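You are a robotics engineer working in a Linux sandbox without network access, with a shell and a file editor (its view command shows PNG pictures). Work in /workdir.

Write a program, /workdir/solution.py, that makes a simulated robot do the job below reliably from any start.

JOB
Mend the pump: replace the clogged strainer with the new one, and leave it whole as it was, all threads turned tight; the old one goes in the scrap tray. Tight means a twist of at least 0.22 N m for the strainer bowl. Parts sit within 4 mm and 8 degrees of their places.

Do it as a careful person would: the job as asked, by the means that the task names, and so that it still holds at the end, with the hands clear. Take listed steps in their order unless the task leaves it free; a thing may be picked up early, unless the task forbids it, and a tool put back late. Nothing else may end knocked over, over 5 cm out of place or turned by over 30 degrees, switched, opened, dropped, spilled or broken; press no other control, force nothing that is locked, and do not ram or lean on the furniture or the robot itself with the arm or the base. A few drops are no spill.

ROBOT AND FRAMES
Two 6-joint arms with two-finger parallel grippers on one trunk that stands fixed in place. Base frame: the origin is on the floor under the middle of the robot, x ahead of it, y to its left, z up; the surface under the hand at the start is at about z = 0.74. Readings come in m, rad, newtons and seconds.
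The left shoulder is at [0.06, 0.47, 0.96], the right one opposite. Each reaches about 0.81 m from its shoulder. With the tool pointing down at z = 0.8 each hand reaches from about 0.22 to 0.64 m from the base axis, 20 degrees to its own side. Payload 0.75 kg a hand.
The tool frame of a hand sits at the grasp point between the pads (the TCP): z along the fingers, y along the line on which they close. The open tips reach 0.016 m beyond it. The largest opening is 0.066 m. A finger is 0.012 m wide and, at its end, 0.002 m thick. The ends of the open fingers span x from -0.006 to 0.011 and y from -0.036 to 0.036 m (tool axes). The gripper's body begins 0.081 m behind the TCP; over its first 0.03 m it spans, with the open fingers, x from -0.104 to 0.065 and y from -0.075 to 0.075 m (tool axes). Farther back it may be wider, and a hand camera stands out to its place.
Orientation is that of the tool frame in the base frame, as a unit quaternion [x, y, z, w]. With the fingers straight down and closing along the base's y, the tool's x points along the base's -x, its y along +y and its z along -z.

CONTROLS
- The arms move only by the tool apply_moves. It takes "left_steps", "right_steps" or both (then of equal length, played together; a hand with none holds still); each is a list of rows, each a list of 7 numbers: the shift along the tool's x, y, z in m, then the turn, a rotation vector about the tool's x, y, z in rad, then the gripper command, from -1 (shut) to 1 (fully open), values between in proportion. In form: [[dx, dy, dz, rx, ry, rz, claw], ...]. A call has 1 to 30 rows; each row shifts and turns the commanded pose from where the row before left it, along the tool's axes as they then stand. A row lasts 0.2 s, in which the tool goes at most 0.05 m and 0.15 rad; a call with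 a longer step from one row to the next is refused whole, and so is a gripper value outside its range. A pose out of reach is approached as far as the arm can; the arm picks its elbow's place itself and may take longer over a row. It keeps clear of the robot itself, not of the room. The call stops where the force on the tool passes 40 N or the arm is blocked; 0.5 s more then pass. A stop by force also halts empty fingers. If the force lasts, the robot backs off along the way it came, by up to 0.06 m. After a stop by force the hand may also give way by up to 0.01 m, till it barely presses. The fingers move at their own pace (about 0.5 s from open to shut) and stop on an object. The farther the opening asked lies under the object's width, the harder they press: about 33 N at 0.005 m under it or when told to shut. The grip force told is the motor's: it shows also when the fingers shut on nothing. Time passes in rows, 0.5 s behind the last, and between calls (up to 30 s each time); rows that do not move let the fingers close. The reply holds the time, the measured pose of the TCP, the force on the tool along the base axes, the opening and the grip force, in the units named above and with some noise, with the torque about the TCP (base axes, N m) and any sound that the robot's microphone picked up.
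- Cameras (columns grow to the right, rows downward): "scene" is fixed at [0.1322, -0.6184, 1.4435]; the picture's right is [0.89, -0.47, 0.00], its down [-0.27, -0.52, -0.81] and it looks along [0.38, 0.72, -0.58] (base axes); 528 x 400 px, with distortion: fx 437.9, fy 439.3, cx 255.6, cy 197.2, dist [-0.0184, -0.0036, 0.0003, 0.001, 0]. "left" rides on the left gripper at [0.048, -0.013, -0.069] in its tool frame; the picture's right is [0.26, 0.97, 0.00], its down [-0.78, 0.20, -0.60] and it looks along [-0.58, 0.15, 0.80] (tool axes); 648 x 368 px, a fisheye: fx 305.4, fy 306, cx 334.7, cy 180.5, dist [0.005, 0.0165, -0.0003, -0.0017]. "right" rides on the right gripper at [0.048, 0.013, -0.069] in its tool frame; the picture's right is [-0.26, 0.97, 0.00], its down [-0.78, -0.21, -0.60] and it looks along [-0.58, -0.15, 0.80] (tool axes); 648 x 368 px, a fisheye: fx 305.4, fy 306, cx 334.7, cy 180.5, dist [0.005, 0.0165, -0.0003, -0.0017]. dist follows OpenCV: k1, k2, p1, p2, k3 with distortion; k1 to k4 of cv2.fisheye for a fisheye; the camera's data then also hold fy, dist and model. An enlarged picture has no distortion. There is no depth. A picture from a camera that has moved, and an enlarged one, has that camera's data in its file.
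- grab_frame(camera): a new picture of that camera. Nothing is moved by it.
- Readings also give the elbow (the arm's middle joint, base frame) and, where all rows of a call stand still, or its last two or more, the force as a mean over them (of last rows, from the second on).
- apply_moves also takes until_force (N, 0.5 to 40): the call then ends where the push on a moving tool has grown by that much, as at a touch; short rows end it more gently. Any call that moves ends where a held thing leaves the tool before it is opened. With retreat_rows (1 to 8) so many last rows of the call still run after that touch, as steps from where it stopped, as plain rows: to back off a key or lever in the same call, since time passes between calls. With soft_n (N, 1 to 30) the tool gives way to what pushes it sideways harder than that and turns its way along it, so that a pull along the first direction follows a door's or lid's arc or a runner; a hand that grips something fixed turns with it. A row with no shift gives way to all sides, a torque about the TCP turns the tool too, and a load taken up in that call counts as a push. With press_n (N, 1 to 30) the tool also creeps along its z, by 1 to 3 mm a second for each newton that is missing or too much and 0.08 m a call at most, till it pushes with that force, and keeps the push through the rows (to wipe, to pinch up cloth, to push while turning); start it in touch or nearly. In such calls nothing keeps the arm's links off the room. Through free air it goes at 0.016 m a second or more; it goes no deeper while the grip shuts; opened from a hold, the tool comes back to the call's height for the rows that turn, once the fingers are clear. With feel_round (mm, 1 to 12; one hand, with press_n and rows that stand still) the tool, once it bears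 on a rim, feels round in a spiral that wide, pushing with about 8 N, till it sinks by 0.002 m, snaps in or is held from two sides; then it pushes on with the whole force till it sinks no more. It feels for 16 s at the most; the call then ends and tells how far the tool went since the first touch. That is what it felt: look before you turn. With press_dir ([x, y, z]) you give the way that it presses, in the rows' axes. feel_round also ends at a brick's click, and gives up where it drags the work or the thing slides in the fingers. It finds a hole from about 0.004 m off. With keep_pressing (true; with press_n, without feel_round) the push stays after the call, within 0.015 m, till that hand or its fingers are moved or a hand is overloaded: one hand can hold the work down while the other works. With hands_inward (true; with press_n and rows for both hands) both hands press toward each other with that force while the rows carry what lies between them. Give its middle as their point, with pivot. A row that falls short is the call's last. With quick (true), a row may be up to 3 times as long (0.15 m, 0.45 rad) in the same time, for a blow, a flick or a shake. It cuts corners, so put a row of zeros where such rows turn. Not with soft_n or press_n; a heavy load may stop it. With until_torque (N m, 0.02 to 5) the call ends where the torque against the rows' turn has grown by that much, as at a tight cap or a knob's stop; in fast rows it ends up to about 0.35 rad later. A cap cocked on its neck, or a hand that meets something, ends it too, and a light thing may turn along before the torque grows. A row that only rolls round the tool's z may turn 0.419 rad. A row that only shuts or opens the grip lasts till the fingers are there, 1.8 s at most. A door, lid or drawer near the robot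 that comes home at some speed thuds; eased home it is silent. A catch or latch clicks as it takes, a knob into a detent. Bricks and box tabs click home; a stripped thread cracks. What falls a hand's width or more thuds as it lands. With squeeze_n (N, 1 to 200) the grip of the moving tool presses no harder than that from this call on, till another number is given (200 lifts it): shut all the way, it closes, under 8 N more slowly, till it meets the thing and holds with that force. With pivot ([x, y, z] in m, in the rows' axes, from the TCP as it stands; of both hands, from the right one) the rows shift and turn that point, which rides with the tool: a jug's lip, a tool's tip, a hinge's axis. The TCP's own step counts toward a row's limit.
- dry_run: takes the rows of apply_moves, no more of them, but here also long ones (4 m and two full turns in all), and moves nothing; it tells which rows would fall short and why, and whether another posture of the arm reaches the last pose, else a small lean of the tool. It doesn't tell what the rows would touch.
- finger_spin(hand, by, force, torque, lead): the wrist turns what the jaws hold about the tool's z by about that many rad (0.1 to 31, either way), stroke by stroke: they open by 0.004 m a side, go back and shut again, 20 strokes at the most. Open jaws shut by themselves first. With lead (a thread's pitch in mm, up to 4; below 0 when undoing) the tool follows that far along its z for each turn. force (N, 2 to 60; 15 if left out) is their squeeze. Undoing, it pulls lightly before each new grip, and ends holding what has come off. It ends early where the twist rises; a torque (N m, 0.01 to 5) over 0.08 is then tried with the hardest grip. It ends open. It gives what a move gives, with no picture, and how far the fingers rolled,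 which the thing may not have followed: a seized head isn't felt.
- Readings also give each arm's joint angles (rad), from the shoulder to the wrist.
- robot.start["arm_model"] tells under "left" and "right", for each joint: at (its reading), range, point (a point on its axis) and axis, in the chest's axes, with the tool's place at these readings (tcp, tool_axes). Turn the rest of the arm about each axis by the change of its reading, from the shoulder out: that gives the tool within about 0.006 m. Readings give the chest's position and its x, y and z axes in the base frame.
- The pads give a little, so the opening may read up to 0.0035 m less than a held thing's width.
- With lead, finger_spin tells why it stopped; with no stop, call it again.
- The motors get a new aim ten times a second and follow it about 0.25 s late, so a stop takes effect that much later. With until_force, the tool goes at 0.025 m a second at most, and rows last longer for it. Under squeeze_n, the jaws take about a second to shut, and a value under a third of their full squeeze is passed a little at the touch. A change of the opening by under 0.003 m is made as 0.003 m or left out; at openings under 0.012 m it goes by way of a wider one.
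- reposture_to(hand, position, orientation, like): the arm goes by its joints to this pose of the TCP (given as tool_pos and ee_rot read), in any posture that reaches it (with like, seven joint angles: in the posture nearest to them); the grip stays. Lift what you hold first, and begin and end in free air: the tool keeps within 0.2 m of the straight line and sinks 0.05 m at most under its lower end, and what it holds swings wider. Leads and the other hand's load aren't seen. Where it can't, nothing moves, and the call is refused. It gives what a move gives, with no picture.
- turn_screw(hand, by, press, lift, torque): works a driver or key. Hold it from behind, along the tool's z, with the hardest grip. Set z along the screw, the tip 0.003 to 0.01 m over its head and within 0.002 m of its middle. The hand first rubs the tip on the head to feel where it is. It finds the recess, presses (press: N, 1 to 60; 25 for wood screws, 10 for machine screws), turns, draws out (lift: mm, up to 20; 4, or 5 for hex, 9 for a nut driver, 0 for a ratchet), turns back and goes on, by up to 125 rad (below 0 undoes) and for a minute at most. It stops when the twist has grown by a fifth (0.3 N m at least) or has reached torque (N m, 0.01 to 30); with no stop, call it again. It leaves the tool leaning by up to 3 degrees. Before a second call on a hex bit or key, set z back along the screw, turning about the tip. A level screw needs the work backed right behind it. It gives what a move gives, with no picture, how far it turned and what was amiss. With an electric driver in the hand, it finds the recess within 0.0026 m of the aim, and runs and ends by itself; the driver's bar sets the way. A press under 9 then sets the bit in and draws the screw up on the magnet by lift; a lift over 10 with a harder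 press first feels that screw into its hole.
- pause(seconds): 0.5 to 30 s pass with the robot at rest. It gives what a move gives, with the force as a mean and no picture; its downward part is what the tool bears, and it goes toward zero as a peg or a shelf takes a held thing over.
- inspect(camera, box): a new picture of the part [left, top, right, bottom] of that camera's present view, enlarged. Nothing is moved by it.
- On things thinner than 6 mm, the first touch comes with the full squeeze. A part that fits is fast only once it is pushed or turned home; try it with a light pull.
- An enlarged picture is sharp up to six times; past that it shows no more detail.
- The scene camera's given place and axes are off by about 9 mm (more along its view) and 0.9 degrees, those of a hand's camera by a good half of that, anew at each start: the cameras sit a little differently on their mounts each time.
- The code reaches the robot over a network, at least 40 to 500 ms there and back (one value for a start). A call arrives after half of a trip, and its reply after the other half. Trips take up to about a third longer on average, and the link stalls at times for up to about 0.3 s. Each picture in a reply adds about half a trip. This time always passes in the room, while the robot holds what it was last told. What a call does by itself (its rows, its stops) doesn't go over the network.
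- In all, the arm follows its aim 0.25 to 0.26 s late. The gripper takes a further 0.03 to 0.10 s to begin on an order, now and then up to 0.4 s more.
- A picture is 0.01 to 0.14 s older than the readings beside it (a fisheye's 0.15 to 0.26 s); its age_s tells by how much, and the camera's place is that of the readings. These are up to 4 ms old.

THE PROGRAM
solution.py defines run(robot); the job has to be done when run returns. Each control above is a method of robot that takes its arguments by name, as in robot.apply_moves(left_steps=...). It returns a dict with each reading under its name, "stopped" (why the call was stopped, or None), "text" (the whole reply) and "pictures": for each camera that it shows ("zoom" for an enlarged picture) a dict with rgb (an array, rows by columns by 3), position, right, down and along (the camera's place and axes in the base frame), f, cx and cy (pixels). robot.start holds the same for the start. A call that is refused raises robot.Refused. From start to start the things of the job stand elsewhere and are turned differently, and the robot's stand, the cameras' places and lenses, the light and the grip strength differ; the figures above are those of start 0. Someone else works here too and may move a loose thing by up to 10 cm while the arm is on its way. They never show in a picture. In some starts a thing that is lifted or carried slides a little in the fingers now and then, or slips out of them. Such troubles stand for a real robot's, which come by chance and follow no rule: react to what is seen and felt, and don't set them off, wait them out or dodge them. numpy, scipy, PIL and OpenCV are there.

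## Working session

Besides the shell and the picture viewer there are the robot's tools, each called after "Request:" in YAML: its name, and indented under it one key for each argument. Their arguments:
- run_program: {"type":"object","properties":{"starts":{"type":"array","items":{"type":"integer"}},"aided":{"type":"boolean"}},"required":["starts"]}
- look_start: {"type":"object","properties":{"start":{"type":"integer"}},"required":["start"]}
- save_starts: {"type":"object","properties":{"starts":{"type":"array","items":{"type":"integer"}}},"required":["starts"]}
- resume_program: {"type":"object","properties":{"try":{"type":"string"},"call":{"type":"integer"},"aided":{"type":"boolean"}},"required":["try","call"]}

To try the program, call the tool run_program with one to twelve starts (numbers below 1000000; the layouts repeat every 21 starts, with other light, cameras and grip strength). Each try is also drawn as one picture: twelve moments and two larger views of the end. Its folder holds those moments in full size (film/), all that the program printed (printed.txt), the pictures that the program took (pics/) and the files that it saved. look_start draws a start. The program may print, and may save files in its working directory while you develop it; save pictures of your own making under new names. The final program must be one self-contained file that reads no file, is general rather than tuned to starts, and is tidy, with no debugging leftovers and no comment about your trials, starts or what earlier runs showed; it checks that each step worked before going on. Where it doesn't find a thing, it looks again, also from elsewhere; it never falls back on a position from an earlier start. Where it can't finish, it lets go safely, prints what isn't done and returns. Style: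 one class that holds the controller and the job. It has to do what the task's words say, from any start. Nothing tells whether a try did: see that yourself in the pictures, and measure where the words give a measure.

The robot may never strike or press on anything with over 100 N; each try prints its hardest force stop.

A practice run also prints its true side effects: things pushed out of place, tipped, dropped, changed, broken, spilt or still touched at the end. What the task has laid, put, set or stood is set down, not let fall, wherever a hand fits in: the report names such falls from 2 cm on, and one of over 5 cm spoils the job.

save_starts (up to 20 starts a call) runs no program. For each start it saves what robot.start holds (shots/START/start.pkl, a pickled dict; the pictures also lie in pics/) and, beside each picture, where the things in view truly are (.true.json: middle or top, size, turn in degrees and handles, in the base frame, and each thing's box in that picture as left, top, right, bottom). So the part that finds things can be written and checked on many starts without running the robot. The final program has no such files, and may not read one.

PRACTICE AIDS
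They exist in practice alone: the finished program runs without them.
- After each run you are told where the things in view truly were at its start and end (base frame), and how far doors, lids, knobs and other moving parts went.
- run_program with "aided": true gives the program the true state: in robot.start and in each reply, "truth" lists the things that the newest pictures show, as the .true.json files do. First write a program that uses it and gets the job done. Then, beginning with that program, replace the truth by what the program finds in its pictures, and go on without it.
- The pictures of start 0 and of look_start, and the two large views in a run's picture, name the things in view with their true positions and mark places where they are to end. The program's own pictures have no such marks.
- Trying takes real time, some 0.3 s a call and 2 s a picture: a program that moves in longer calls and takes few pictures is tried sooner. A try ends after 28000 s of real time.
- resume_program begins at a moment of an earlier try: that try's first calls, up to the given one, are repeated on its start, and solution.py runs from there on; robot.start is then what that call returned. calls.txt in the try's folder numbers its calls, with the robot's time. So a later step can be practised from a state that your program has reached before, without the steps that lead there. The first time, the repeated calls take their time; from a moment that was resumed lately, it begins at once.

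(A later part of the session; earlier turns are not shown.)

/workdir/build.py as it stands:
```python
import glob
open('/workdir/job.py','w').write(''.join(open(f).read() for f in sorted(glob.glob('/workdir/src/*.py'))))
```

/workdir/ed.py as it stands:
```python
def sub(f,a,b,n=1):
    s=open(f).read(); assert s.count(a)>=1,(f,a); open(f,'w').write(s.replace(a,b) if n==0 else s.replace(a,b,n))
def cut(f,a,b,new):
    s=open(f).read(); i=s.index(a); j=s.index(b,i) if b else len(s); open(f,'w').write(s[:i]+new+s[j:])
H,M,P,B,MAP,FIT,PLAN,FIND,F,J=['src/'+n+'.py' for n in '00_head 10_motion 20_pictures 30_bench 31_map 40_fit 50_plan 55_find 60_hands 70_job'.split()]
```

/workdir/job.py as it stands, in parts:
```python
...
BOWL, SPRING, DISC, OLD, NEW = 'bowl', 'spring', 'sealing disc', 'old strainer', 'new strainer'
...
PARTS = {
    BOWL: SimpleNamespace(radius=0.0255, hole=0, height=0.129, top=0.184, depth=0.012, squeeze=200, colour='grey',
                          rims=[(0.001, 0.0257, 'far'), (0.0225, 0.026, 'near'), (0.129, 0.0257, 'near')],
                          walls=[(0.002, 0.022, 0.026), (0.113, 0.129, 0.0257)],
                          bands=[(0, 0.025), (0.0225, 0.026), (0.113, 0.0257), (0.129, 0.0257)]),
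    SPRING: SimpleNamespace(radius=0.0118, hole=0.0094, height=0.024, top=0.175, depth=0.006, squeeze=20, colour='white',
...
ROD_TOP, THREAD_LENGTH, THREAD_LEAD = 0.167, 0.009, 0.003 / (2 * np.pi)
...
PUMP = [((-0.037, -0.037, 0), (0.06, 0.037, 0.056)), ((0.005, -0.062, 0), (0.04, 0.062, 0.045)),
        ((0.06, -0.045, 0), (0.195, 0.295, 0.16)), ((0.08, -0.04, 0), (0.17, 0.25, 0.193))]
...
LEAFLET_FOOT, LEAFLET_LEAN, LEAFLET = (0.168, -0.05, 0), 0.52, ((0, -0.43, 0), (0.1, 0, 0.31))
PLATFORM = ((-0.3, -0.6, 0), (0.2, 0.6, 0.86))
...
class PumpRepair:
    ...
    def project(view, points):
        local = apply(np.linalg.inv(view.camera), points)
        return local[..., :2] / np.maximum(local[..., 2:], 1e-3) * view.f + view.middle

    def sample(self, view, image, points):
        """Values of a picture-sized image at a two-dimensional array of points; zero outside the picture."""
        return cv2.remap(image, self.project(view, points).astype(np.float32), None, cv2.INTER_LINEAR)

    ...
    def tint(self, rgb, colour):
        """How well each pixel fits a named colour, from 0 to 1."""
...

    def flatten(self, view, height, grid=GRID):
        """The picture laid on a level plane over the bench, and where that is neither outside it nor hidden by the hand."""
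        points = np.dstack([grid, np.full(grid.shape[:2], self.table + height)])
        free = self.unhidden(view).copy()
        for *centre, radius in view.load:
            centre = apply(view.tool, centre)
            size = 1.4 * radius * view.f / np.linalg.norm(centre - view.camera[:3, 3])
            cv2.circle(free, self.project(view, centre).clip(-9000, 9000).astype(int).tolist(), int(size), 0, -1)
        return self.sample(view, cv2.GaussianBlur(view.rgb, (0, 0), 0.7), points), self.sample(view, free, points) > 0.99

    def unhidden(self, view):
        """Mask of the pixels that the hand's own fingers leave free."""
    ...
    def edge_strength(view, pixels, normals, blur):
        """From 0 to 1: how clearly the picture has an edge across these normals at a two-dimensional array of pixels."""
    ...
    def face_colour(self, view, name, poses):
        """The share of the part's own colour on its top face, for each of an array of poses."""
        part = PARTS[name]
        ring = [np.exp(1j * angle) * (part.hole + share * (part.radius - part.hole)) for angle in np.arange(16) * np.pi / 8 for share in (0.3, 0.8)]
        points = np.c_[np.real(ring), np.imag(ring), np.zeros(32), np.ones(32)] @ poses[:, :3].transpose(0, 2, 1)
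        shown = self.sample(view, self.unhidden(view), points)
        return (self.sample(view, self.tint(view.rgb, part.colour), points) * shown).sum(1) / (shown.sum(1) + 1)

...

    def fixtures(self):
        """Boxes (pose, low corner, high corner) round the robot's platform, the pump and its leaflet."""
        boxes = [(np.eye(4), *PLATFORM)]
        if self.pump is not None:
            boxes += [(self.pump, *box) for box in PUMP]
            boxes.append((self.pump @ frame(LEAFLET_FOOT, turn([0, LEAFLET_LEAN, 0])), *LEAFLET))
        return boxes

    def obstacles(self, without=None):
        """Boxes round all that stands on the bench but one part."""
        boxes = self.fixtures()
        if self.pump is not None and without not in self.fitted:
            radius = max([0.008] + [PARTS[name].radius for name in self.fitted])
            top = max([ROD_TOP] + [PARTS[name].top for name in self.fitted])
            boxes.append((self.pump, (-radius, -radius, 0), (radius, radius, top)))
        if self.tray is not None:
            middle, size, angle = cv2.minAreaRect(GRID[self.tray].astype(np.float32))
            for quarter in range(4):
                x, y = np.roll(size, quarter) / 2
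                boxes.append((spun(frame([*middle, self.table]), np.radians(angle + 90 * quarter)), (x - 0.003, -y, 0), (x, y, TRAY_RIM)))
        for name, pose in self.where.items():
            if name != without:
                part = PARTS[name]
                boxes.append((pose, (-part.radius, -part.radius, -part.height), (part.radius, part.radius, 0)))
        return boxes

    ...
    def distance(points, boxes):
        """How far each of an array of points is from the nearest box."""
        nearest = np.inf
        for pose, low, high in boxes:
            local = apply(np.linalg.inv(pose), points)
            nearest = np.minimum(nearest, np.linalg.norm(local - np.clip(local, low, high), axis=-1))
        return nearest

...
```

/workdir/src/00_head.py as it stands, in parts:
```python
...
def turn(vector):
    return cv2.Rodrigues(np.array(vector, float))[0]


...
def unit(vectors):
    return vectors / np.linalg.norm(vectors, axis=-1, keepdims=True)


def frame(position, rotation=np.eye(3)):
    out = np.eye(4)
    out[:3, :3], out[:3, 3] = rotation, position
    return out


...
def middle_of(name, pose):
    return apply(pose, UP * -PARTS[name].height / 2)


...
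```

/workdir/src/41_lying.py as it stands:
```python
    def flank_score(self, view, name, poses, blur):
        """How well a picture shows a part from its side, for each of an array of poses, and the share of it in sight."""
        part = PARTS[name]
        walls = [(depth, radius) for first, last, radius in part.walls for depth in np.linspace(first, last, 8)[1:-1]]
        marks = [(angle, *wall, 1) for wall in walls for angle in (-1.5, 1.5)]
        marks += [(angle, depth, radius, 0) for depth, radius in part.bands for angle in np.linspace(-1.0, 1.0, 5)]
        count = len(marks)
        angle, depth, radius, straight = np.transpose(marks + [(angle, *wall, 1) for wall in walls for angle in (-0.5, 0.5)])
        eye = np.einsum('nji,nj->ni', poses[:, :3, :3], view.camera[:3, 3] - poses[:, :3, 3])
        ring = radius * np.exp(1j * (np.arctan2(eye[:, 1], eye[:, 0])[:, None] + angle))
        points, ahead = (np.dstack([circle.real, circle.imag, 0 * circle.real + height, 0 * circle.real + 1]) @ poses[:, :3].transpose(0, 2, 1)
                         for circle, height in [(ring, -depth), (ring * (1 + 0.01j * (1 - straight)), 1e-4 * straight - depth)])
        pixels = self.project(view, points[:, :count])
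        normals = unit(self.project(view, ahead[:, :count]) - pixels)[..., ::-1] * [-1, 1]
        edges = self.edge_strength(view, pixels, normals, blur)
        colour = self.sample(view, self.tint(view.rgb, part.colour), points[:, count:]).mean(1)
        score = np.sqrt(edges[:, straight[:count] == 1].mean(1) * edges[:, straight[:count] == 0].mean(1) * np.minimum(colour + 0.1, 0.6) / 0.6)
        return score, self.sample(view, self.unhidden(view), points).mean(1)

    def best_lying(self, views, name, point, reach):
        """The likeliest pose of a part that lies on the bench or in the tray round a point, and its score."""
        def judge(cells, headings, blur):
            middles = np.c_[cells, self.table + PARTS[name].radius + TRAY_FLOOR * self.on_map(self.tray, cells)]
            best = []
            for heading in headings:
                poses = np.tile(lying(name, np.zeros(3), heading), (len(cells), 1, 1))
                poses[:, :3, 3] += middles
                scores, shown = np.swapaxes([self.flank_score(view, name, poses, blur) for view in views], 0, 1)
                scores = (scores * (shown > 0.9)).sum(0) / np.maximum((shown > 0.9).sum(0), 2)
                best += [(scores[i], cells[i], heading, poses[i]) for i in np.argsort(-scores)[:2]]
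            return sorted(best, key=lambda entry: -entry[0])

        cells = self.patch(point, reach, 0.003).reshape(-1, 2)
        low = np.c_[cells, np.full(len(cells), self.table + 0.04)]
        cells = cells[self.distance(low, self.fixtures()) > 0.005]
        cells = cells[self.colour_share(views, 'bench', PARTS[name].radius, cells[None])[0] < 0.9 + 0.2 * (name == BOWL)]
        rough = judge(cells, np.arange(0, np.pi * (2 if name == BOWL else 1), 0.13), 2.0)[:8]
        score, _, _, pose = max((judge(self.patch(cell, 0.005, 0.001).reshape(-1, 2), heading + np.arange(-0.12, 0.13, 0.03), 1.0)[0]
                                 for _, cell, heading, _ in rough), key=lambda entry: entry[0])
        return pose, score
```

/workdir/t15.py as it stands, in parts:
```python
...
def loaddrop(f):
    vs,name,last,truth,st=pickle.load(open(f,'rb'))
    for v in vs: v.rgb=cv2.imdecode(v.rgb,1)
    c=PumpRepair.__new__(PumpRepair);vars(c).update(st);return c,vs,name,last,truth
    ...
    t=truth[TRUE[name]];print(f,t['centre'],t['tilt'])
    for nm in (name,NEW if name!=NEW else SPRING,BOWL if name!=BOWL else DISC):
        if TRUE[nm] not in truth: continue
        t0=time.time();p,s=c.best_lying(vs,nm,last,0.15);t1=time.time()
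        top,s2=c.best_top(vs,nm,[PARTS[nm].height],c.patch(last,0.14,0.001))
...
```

```bash
cd /workdir && python3 - <<'E'
from ed import *
L='src/41_lying.py'
cut(L,'    def flank_score(self','    def best_lying(self','''    def flank_score(self, view, name, poses, blur):
        """How well a picture shows a part from its side, for each of an array of poses, and the share of it in sight."""
        part = PARTS[name]
        eye = np.einsum('nji,nj->ni', poses[:, :3, :3], view.camera[:3, 3] - poses[:, :3, 3])

        def place(marks, swing=0.0, slide=0.0):
            angle, depth, radius = np.transpose(marks)
            ring = radius * np.exp(1j * (np.arctan2(eye[:, 1:2], eye[:, :1]) + angle + swing))
            return np.dstack(np.broadcast_arrays(ring.real, ring.imag, slide - depth, 1)) @ poses[:, :3].transpose(0, 2, 1)

        def edges(marks, **along):
            pixels = self.project(view, place(marks))
            normals = unit(self.project(view, place(marks, **along)) - pixels)[..., ::-1] * [-1, 1]
            return self.edge_strength(view, pixels, normals, blur).mean(1)

        def share(marks, colour):
            return self.sample(view, self.tinted(view, colour), place(marks)).mean(1)

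        walls = [(depth, radius) for first, last, radius in part.walls for depth in np.linspace(first, last, 8)[1:-1]]
        sides, face = ([(angle, *wall) for wall in walls for angle in (-spread, spread)] for spread in (1.5, 0.5))
        bands = [(angle, *band) for band in part.bands for angle in np.linspace(-1.0, 1.0, 5)]
        beside = [(angle, depth, part.radius + 0.008) for depth in np.linspace(-0.01, part.height + 0.01, 5) for angle in (-1.5, 1.5)]
        beside += [(angle, depth, part.radius) for depth in (-0.018, part.height + 0.018) for angle in (-1, 0, 1)]
        colours = np.minimum(share(face, part.colour) + 0.1, 0.6) * np.minimum(share(beside, 'bench') + share(beside, 'red') + 0.1, 0.9)
        score = np.sqrt(edges(sides, slide=1e-4) * edges(bands, swing=0.01) * colours / 0.54)
        return score, self.sample(view, self.unhidden(view), place(sides + bands)).mean(1)

''')
sub(L,"cells = cells[self.distance(low, self.fixtures()) > 0.005]","cells = cells[self.distance(low, self.fixtures()) > 0.005]")
sub(B,'''    def flatten(self''','''    def tinted(self, view, colour):
        if colour not in view.cache:
            view.cache[colour] = self.tint(view.rgb, colour).astype(np.float32)
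        return view.cache[colour]

    def flatten(self''')
sub(FIT,"self.tint(view.rgb, part.colour), points)","self.tinted(view, part.colour), points)")
E
python3 build.py; python3 t15.py | cut -c1-75
```

```text
runs/029_start5/drop_bow.pkl [0.37, 0.34, 0.766] 90
   bowl          lying 0.69 [-7.37  0.43 -0.5 ] -172 (26s) stand 0.41 [ 40.
   new strainer  lying 0.36 [ 20.63 230.43   0.  ] 7 (6s) stand 0.43 [50.63
   sealing disc  lying 0.37 [-8.37  3.43 11.5 ] 119 (6s) stand 0.82 [-7.37 
runs/029_start5/drop_new.pkl [0.361, 0.11, 0.755] 90
   new strainer  lying 0.79 [-6.44  0.25  0.  ] 117 (8s) stand 0.45 [50.56 
   bowl          lying 0.30 [   8.56 -186.75  -38.5 ] -155 (28s) stand 0.36
runs/029_start5/drop_sea.pkl [0.357, 0.23, 0.746] 180
   sealing disc  lying 0.43 [-9.08  1.5  11.5 ] 147 (7s) stand 0.81 [-7.08 
   new strainer  lying 0.77 [-7.08 -1.5   0.  ] 117 (7s) stand 0.46 [50.92 
   bowl          lying 0.26 [ -16.08 -175.5   -38.5 ] 67 (23s) stand 0.73 [
runs/029_start5/drop_spr.pkl [0.362, 0.483, 0.752] 90
   spring        lying 0.49 [-10.13   0.23  -0.2 ] 107 (9s) stand 0.24 [-8.
   new strainer  lying 0.15 [-33.13 371.23   0.  ] -174 (9s) stand 0.19 [11
   bowl          lying 0.21 [ 88.87  94.23 -38.5 ] -97 (28s) stand 0.73 [-6
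runs/030_start11/drop_new.pkl [0.279, -0.085, 0.755] 90
   new strainer  lying 0.79 [-6.92 -0.66  0.  ] 142 (4s) stand 0.48 [83.08 
   spring        lying 0.55 [ -34.92 -151.66   -0.2 ] 144 (4s) stand 0.65 [
   bowl          lying 0.34 [ -1.92 115.34 -38.5 ] -131 (14s) stand 0.74 [-
runs/030_start11/drop_spr.pkl [0.247, 0.008, 0.752] 90
   spring        lying 0.52 [  6.85 -75.72  -0.2 ] 147 (5s) stand 0.44 [  4
   new strainer  lying 0.81 [-8.15  0.28  0.  ] 142 (5s) stand 0.42 [80.85 
   bowl          lying 0.34 [ 55.85 203.28 -38.5 ] 88 (14s) stand 0.39 [ 56
nat6 [0.354, 0.01, 0.755] 90
   old strainer  lying 0.74 [1.2  0.31 0.  ] 78 (6s) stand 0.27 [-8.8  -1.6
   new strainer  lying 0.30 [-130.8    85.31  -20.  ] 80 (6s) stand 0.48 [-
   bowl          lying 0.31 [  23.2  -213.69  -38.5 ] -99 (19s) stand 0.38 
```

```bash
cd /workdir && cat > t16.py <<'E'
from t15 import *
ims=[]
for f in ('runs/029_start5/drop_spr.pkl','runs/030_start11/drop_spr.pkl'):
    c,vs,name,last,truth=loaddrop(f);p=np.array(truth['spring']['centre'])+[-0.008,0,0]
    for v in vs:
        u=c.project(v,p).astype(int);im=np.pad(v.rgb,((40,40),(40,40),(0,0)))[u[1]:u[1]+80,u[0]:u[0]+80]
        ims.append(cv2.resize(im[...,::-1],(200,200),interpolation=cv2.INTER_CUBIC))
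    for bands in ([0.001,0.023],[0.001,0.005,0.009,0.0125,0.016,0.0195,0.023]):
      for rad in (0.0116,0.011):
        PARTS[SPRING].bands=[(d,rad) for d in bands];PARTS[SPRING].walls=[(0.003,0.022,rad)]
        q,s=c.best_lying(vs,name,p,0.012);q2,s2=c.best_lying(vs,name,last,0.15);print(len(bands),rad,round(s,2),(middle_of(name,q)-p)*1e3,round(s2,2),(middle_of(name,q2)-p)*1e3)
cv2.imwrite('pics/a.png',np.hstack(ims))
E
python3 t16.py
```

```text
2 0.0116 0.5 [-2.   1.  -0.2] 0.49 [-2.13  0.23 -0.2 ]
2 0.011 0.49 [-2.   1.  -0.2] 0.49 [-1.13  0.23 -0.2 ]
7 0.0116 0.31 [ 4.   3.  -0.2] 0.32 [ 3.87  3.23 -0.2 ]
7 0.011 0.31 [-1.   4.  -0.2] 0.31 [-1.13  4.23 -0.2 ]
2 0.0116 0.49 [ 0.  -0.  -0.2] 0.52 [ 14.85 -75.72  -0.2 ]
2 0.011 0.49 [ 0.  -4.  -0.2] 0.52 [ 15.85 -74.72  -0.2 ]
7 0.0116 0.36 [ 2.   1.  -0.2] 0.38 [ 1.85  0.28 -0.2 ]
7 0.011 0.35 [ 1.  -1.  -0.2] 0.36 [ 1.85  0.28 -0.2 ]
```

View /workdir/pics/a.png

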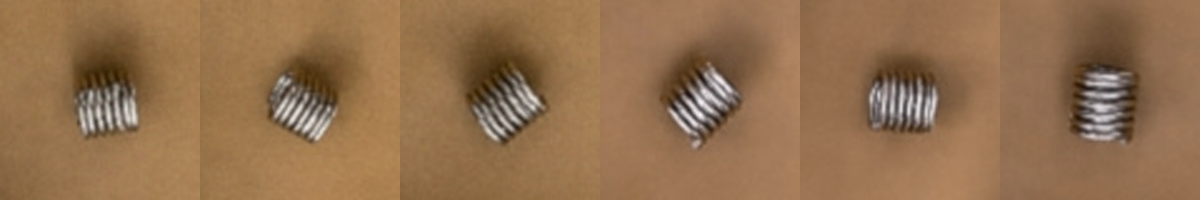

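```bash
cd /workdir && python3 - <<'E'
from ed import *
L='src/41_lying.py'
sub(L,"def edges(marks, **along):","def edges(marks, blur, **along):")
sub(L,"""        colours = np.minimum(share(face, part.colour) + 0.1, 0.6) * np.minimum(share(beside, 'bench') + share(beside, 'red') + 0.1, 0.9)
        score = np.sqrt(edges(sides, slide=1e-4) * edges(bands, swing=0.01) * colours / 0.54)
""","""        inside = 3 * edges(face, 1.0, swing=0.01) if name == SPRING else np.minimum(share(face, part.colour) + 0.1, 0.6) / 0.6
        outside = np.minimum(share(beside, 'bench') + share(beside, 'red') + 0.1, 0.9) / 0.9
        score = np.sqrt(edges(sides, blur, slide=1e-4) * edges(bands, blur, swing=0.01) * inside * outside)
""")
sub(L,"""        low = np.c_[cells, np.full(len(cells), self.table + 0.04)]
        cells = cells[self.distance(low, self.fixtures()) > 0.005]
""","""        cells = cells[self.distance(np.c_[cells, np.full(len(cells), self.table + 0.01)], self.obstacles(name)) > 0.005]
""")
cut(PLAN,'    def fixtures(self','        if self.tray is not None:','''    def obstacles(self, without=None):
        """Boxes (pose, low corner, high corner) round all that stands on the bench but one part."""
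        boxes = [(np.eye(4), *PLATFORM)]
        if self.pump is not None:
            boxes += [(self.pump, *box) for box in PUMP]
            boxes.append((self.pump @ frame(LEAFLET_FOOT, turn([0, LEAFLET_LEAN, 0])), *LEAFLET))
            if without not in self.fitted:
                radius = max([0.008] + [PARTS[name].radius for name in self.fitted])
                top = max([ROD_TOP] + [PARTS[name].top for name in self.fitted])
                boxes.append((self.pump, (-radius, -radius, 0), (radius, radius, top)))
''')
E
python3 build.py; sed -i 's/^        t0=time.time();p,s=c.best_lying/        c.where={}\n&/; s/for nm in (name,NEW if name!=NEW else SPRING,BOWL if name!=BOWL else DISC):/for nm in {name,SPRING}:/' t15.py; python3 t15.py | cut -c1-75
```

```text
runs/029_start5/drop_bow.pkl [0.37, 0.34, 0.766] 90
   spring        lying 0.42 [-8.37  0.43 -0.2 ] 109 (7s) stand 0.37 [  34.6
   bowl          lying 0.69 [-7.37  0.43 -0.5 ] -172 (19s) stand 0.41 [ 40.
runs/029_start5/drop_new.pkl [0.361, 0.11, 0.755] 90
   new strainer  lying 0.79 [-6.44  0.25  0.  ] 117 (7s) stand 0.45 [50.56 
runs/029_start5/drop_sea.pkl [0.357, 0.23, 0.746] 180
   spring        lying 0.62 [  -8.08 -364.5    -0.2 ] 32 (7s) stand 0.45 [ 
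   sealing disc  lying 0.43 [-9.08  1.5  11.5 ] 147 (5s) stand 0.81 [-7.08 
runs/029_start5/drop_spr.pkl [0.362, 0.483, 0.752] 90
   spring        lying 0.40 [-7.13  2.23 -0.2 ] 17 (8s) stand 0.24 [-8.13  
runs/030_start11/drop_new.pkl [0.279, -0.085, 0.755] 90
   spring        lying 0.47 [-6.92 -1.66 -0.2 ] 10 (5s) stand 0.65 [-8.92 -
   new strainer  lying 0.79 [-6.92 -0.66  0.  ] 142 (4s) stand 0.48 [83.08 
runs/030_start11/drop_spr.pkl [0.247, 0.008, 0.752] 90
   spring        lying 0.43 [-8.15 -5.72 -0.2 ] -3 (6s) stand 0.44 [  44.85
nat6 [0.354, 0.01, 0.755] 90
   spring        lying 0.49 [  38.2  -409.69   -0.2 ] 159 (7s) stand 0.45 [
   old strainer  lying 0.74 [1.2  0.31 0.  ] 78 (6s) stand 0.27 [-8.8  -1.6
```

```bash
cd /workdir && ls && wc -l src/*.py && cat src/00_head.py src/10_motion.py
```

```text
__pycache__
box.py
build.py
cal3.pkl
cal4.pkl
core.py
data.py
dev.py
dev_all.py
devc.py
dims.py
dv.py
ed.py
fr.py
fr2.py
fr3.py
job.py
kin.py
mont.py
off.py
ortho.py
pics
plot.py
runs
sc.py
sfm.py
shots
sm.sh
solution.py
src
start0
t1.py
t10.py
t11.py
t12.py
t13.py
t14.py
t15.py
t16.py
t2.py
t3.py
t4.py
t5.py
t6.py
t7.py
t8.py
t9.py
viz.py
which
  142 src/00_head.py
  139 src/10_motion.py
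  105 src/20_pictures.py
   45 src/30_bench.py
   92 src/31_map.py
   89 src/40_fit.py
   49 src/41_lying.py
  148 src/50_plan.py
   67 src/55_find.py
  206 src/60_hands.py
  106 src/70_job.py
 1188 total
"""Replace the clogged strainer of the paint feed pump.

The arms calibrate themselves from their own pictures, map the bench, take the bowl, spring, disc and
old strainer off the rod, put the old strainer in the scrap tray, and build the pump up again.
A part's pose has its origin in the middle of the part's top face and its z axis out of that face.
"""
from itertools import islice, product
from types import SimpleNamespace

import cv2
import numpy as np
from scipy.optimize import least_squares
from scipy.spatial.transform import Rotation

UP = np.array([0.0, 0.0, 1.0])
SIDE = {'left': 1.0, 'right': -1.0}
JOINTS = [0, 1, 3, 4, 5, 6]
# Lag of each joint behind its aim: a fixed share and one that grows with the tool's lever arm.
FRICTION = np.array([[2.5, 2.7, 7.3, 1.8, 3.2, 3.8], [0, 34, 0, 0, 0, 0]]) / 1000
SAG = np.array([[0, -3.8, 4.6, 0, 2.3, 0], [0, 60, 0, 0, 30, 0]]) / 1000
LINK, WRIST, REACH, MAX_OPENING = 0.303, 0.2, 0.59, 0.066
# Corners of a finger in the tool frame, y counted outward from its pad.
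FINGER = [(x, y, z) for xs, out, z in [((-0.004, 0.009), 0.004, 0.019), ((-0.015, 0.008), 0.03, -0.032), ((-0.028, 0.03), 0.024, -0.048),
                                       ((-0.028, 0.025), 0.024, -0.07)] for x in xs for y in (-0.002, out)]
# Balls (x, y, z, radius) that enclose a finger and the rest of the hand.
FINGER_BALLS = [(0.002, 0.002, 0.01, 0.007), (0.002, 0.005, -0.01, 0.013), (0.001, 0.008, -0.032, 0.02), (0, 0.01, -0.056, 0.025)]
HAND_BALLS = [(0, y, -0.1, 0.028) for y in (-0.054, -0.018, 0.018, 0.054)] + [
    (-0.078, 0, -0.115, 0.037), (-0.04, 0, -0.115, 0.036), (0.056, 0, -0.085, 0.028), (0, 0, -0.15, 0.045), (0, 0, -0.2, 0.05)]
PITCHES, GAPS = np.arange(0, 0.95, 0.15), (0.015, 0.007)
WIDE = (100, 0, 548, 368)
CELL = 0.002
GRID = np.stack(np.meshgrid(np.arange(0.16, 0.86, CELL), np.arange(-0.6, 0.6, CELL), indexing='ij'), axis=-1)

BOWL, SPRING, DISC, OLD, NEW = 'bowl', 'spring', 'sealing disc', 'old strainer', 'new strainer'
# top: height of the top face over the bench when fitted; depth: how far under that face the grasp point goes;
# rims: (depth, radius, arc) of the circles that show as edges; walls: (from depth, to depth, radius).
STRAINER = dict(radius=0.015, hole=0.0076, height=0.07, top=0.139, depth=0.009, squeeze=20,
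                rims=[(0, 0.015, 'all'), (0, 0.0076, 'all'), (0.07, 0.015, 'near')], walls=[(0.005, 0.07, 0.0148)],
                bands=[(0, 0.015), (0.07, 0.015)])
PARTS = {
    BOWL: SimpleNamespace(radius=0.0255, hole=0, height=0.129, top=0.184, depth=0.012, squeeze=200, colour='grey',
                          rims=[(0.001, 0.0257, 'far'), (0.0225, 0.026, 'near'), (0.129, 0.0257, 'near')],
                          walls=[(0.002, 0.022, 0.026), (0.113, 0.129, 0.0257)],
                          bands=[(0, 0.025), (0.0225, 0.026), (0.113, 0.0257), (0.129, 0.0257)]),
    SPRING: SimpleNamespace(radius=0.0118, hole=0.0094, height=0.024, top=0.175, depth=0.006, squeeze=20, colour='white',
                            rims=[(0.0015, 0.0116, 'far'), (0.0015, 0.0093, 'all'), (0.022, 0.0116, 'near')],
                            walls=[(0.003, 0.022, 0.0116)], bands=[(0.001, 0.0114), (0.023, 0.0114)]),
    DISC: SimpleNamespace(radius=0.0175, hole=0.0076, height=0.012, top=0.151, depth=-0.006, squeeze=20, colour='red',
                          rims=[(0, 0.0175, 'all'), (0, 0.0076, 'all'), (0.012, 0.0175, 'near')], walls=[(0, 0.012, 0.0175)],
                          bands=[(0, 0.0175), (0.012, 0.0175)]),
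    OLD: SimpleNamespace(colour='teal', **STRAINER),
    NEW: SimpleNamespace(colour='white', **STRAINER),
}
ROD_TOP, THREAD_LENGTH, THREAD_LEAD = 0.167, 0.009, 0.003 / (2 * np.pi)
# Twists as read, which hold up to 0.1 N m of the wrist's own friction, and the wrist's range for a stroke.
SNUG, ENOUGH, TIGHT, STROKE = 0.17, 0.32, 0.42, 5.0
# Boxes (low corner, high corner) round the pump, from the foot of its rod: x to the back, y along the motor.
PUMP = [((-0.037, -0.037, 0), (0.06, 0.037, 0.056)), ((0.005, -0.062, 0), (0.04, 0.062, 0.045)),
        ((0.06, -0.045, 0), (0.195, 0.295, 0.16)), ((0.08, -0.04, 0), (0.17, 0.25, 0.193))]
# The leaflet leans back from this foot by this angle, beside the pump.
LEAFLET_FOOT, LEAFLET_LEAN, LEAFLET = (0.168, -0.05, 0), 0.52, ((0, -0.43, 0), (0.1, 0, 0.31))
PLATFORM = ((-0.3, -0.6, 0), (0.2, 0.6, 0.86))
TRAY_FLOOR, TRAY_RIM, PEG_BOARD = 0.004, 0.03, 0.008


def turn(vector):
    return cv2.Rodrigues(np.array(vector, float))[0]


def rotvec(matrix):
    return Rotation.from_matrix(matrix).as_rotvec()


def unit(vectors):
    return vectors / np.linalg.norm(vectors, axis=-1, keepdims=True)


def frame(position, rotation=np.eye(3)):
    out = np.eye(4)
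    out[:3, :3], out[:3, 3] = rotation, position
    return out


def apply(pose, points):
    return np.asarray(points) @ pose[:3, :3].T + pose[:3, 3]


def raised(pose, height):
    return frame(UP * height) @ pose


def spun(pose, angle):
    return pose @ frame(np.zeros(3), turn(UP * angle))


def downward(position, yaw=0.0, pitch=0.0, roll=0.0):
    """Tool pose with the fingers down and the camera facing `yaw`; `pitch` swings the fingers that way."""
    return frame(position, turn(UP * yaw) @ np.diag([-1.0, 1.0, -1.0]) @ turn([0, -pitch, 0]) @ turn([roll, 0, 0]))


def lying(name, middle, heading):
    """The pose of a part that lies round a middle, its top end toward `heading` and its x axis down."""
    return frame(middle, turn(UP * heading) @ turn([0, np.pi / 2, 0])) @ frame(UP * PARTS[name].height / 2)


def middle_of(name, pose):
    return apply(pose, UP * -PARTS[name].height / 2)


def stands(pose):
    return pose[2, 2] > 0.7


def ramp(value, low, high):
    return np.clip((value - low) / (high - low), 0, 1)


class PumpRepair:
    def __init__(self, robot):
        self.robot = robot
        self.state = dict(robot.start)
        self.offsets = {hand: np.zeros(6) for hand in SIDE}
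        self.command = {hand: self.tool(hand) for hand in SIDE}
        self.mount = {hand: np.linalg.inv(self.tool(hand)) @ self.given(robot.start['pictures'][hand]) for hand in SIDE}
        self.camera = dict(self.mount)
        self.width = dict.fromkeys(SIDE, MAX_OPENING)
        self.table = 0.74
        self.table_tint = None
        self.bare = None
        self.pump = None
        self.tray = None
        self.main = None
        self.where = {}
        self.fitted = [OLD, DISC, SPRING, BOWL]
        self.held = None
        self.busy = None
        self.adrift = set()
        self.rise = 0.0
        self.wound = 0.0
        self.todo = [('set_aside', BOWL), ('set_aside', SPRING), ('set_aside', DISC), ('scrap', OLD),
                     ('refit', NEW), ('refit', DISC), ('refit', SPRING), ('refit', BOWL), ('tighten', BOWL)]

    # ---- kinematics

    def forward(self, hand, q):
        """Tool pose and Jacobian at joint angles q."""
        model = self.robot.start['arm_model'][hand]
        moved = frame(self.robot.start['chest position'])
        axes, points = [], []
        for angle, joint in zip(q, JOINTS):
            axis, point = unit(np.array(model['axis'][joint])), np.array(model['point'][joint])
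            axes.append(moved[:3, :3] @ axis)
            points.append(apply(moved, point))
            rotation = turn(axis * (angle - model['at'][joint]))
            moved = moved @ frame(point - rotation @ point, rotation)
        left, _, right = np.linalg.svd(np.transpose(model['tool_axes']))
        tool = moved @ frame(model['tcp'], left @ right)
        return tool, np.vstack([np.cross(axes, tool[:3, 3] - np.array(points)).T, np.transpose(axes)])

    def inverse(self, hand, tool, seed):
        q = np.array(seed, float)
        for _ in range(60):
            now, jacobian = self.forward(hand, q)
            error = np.r_[tool[:3, 3] - now[:3, 3], rotvec(tool[:3, :3] @ now[:3, :3].T)]
            if np.abs(error).max() < 1e-6:
                return q
            step = np.linalg.solve(jacobian.T @ jacobian + 1e-7 * np.eye(6), jacobian.T @ error)
            q += step * min(1.0, 0.3 / np.abs(step).max())
            q[2] = max(q[2], 0.1)
        raise RuntimeError(f'the {hand} hand cannot reach {tool[:3, 3].round(3)}')

    def posture(self, hand, tool):
        """The elbow-up joint angles of a pose, with the wrist's roll in its middle turn."""
        bearing = self.bearing(hand, tool[:3, 3] - WRIST * tool[:3, 2])
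        roll = np.angle(complex(tool[1, 1], -tool[0, 1]) * np.exp(-1j * bearing))
        q = self.inverse(hand, tool, [-bearing, 0.4, 1.2, 0.0, 1.3, roll])
        if q[4] < 0:
            q[3:] = q[3] + np.pi, -q[4], q[5] + np.pi
        return np.angle(np.exp(1j * q))

    def joints(self, hand):
        return np.array(self.state[hand + '_joint angles'])[JOINTS] + self.offsets[hand]

    def tool(self, hand):
        return self.forward(hand, self.joints(hand))[0]

    def shoulder(self, hand):
        return np.add(self.robot.start['chest position'], self.robot.start['arm_model'][hand]['point'][1])

    def bearing(self, hand, point):
        away = point - self.shoulder(hand)
        return np.arctan2(away[1], away[0])

    def stretch(self, hand, tools):
        """Distance from the shoulder to the wrist."""
        return np.linalg.norm(tools[..., :3, 3] - WRIST * tools[..., :3, 2] - self.shoulder(hand), axis=-1)

    # ---- motion

    def aim(self, hand, q, way=0):
        """The pose to command for a posture: it leads each joint by its sag and, along its way, by its friction."""
        lever = -self.forward(hand, q)[1][2]
        lead = way * (FRICTION[0] + FRICTION[1] * lever) - (SAG[0] + SAG[1] * lever)
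        return self.forward(hand, q + lead - self.offsets[hand])[0]

    def anchor(self, hand):
        """Give the arm an absolute aim where it stands, so that the relative rows start from a known pose."""
        here = self.aim(hand, self.joints(hand))
        position, orientation = here[:3, 3].round(4), Rotation.from_matrix(here[:3, :3]).as_quat().round(4)
        try:
            self.state.update(self.robot.reposture_to(hand=hand, position=position.tolist(), orientation=orientation.tolist(),
                                                      like=self.state[hand + '_joint angles']))
            self.command[hand] = frame(position, Rotation.from_quat(orientation).as_matrix())
            self.adrift.discard(hand)
        except self.robot.Refused:
            self.adrift.add(hand)

    def send(self, hand, commands, **options):
        """Command a series of poses; return why the robot stopped short, or None."""
        rows, claw = [], 2 * self.width[hand] / MAX_OPENING - 1
        for command in commands:
            step = np.linalg.inv(self.command[hand]) @ command
            row = np.r_[step[:3, 3], rotvec(step[:3, :3]), claw].round(4)
            rows.append(row.tolist())
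            self.command[hand] = self.command[hand] @ frame(row[:3], turn(row[3:6]))
        self.state.update(self.robot.apply_moves(**{hand + '_steps': rows}, **options))
        stopped = self.state['stopped']
        if stopped:
            self.command[hand] = self.forward(hand, self.joints(hand) - self.offsets[hand])[0]
        if stopped or hand in self.adrift:
            self.anchor(hand)
        self.check_grip()
        return stopped

    def follow(self, hand, path):
        steps = np.diff(path, axis=0)
        ways = np.sign(steps) * (np.abs(steps) > 0.001 / len(steps))
        commands = [self.aim(hand, q, way) for q, way in [*zip(path[1:], ways), *[(path[-1], ways[-1])] * 2, (path[-1], 0)]]
        for i in range(0, len(commands), 30):
            stopped = self.send(hand, commands[i:i + 30])
            if stopped:
                raise RuntimeError(f'the {hand} hand was stopped: {stopped}')

    def line(self, hand, q, goal, step):
        """Joint path along a straight line from posture q to a pose."""
        start = self.forward(hand, q)[0]
        shift, spin = goal[:3, 3] - start[:3, 3], rotvec(goal[:3, :3] @ start[:3, :3].T)
        count = int(max(np.linalg.norm(shift) / step, np.linalg.norm(spin) / 0.1)) + 1
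        path = [q]
        for share in np.arange(1, count + 1) / count:
            path.append(self.inverse(hand, frame(start[:3, 3] + shift * share, turn(spin * share) @ start[:3, :3]), path[-1]))
        return path

    def move(self, hand, *goals, step=0.02):
        path = [self.joints(hand)]
        for goal in goals:
            path += self.line(hand, path[-1], goal, step)[1:]
        self.follow(hand, path)

    def settle(self, hand, goal, tolerance=0.001):
        trim = np.zeros(3)
        for _ in range(4):
            miss = self.tool(hand)[:3, 3] - goal[:3, 3]
            if np.linalg.norm(miss * [1, 1, 0.5]) < tolerance:
                return
            trim -= 0.3 * np.clip(miss, -0.003, 0.003)
            self.move(hand, frame(trim) @ goal)

    def lower(self, hand, goal):
        """Go gently down to a pose, a second time if the arm lags; return how far above it the tool stays."""
        for extra in (0.0, 0.001):
            self.move(hand, raised(goal, -extra), step=0.003)
            lag = self.tool(hand)[2, 3] - goal[2, 3]
            if lag < 0.004:
                break
        return lag

    def set_width(self, hand, width, squeeze=200):
        self.width[hand] = min(width, MAX_OPENING)
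        self.send(hand, [self.command[hand]], squeeze_n=squeeze)
```

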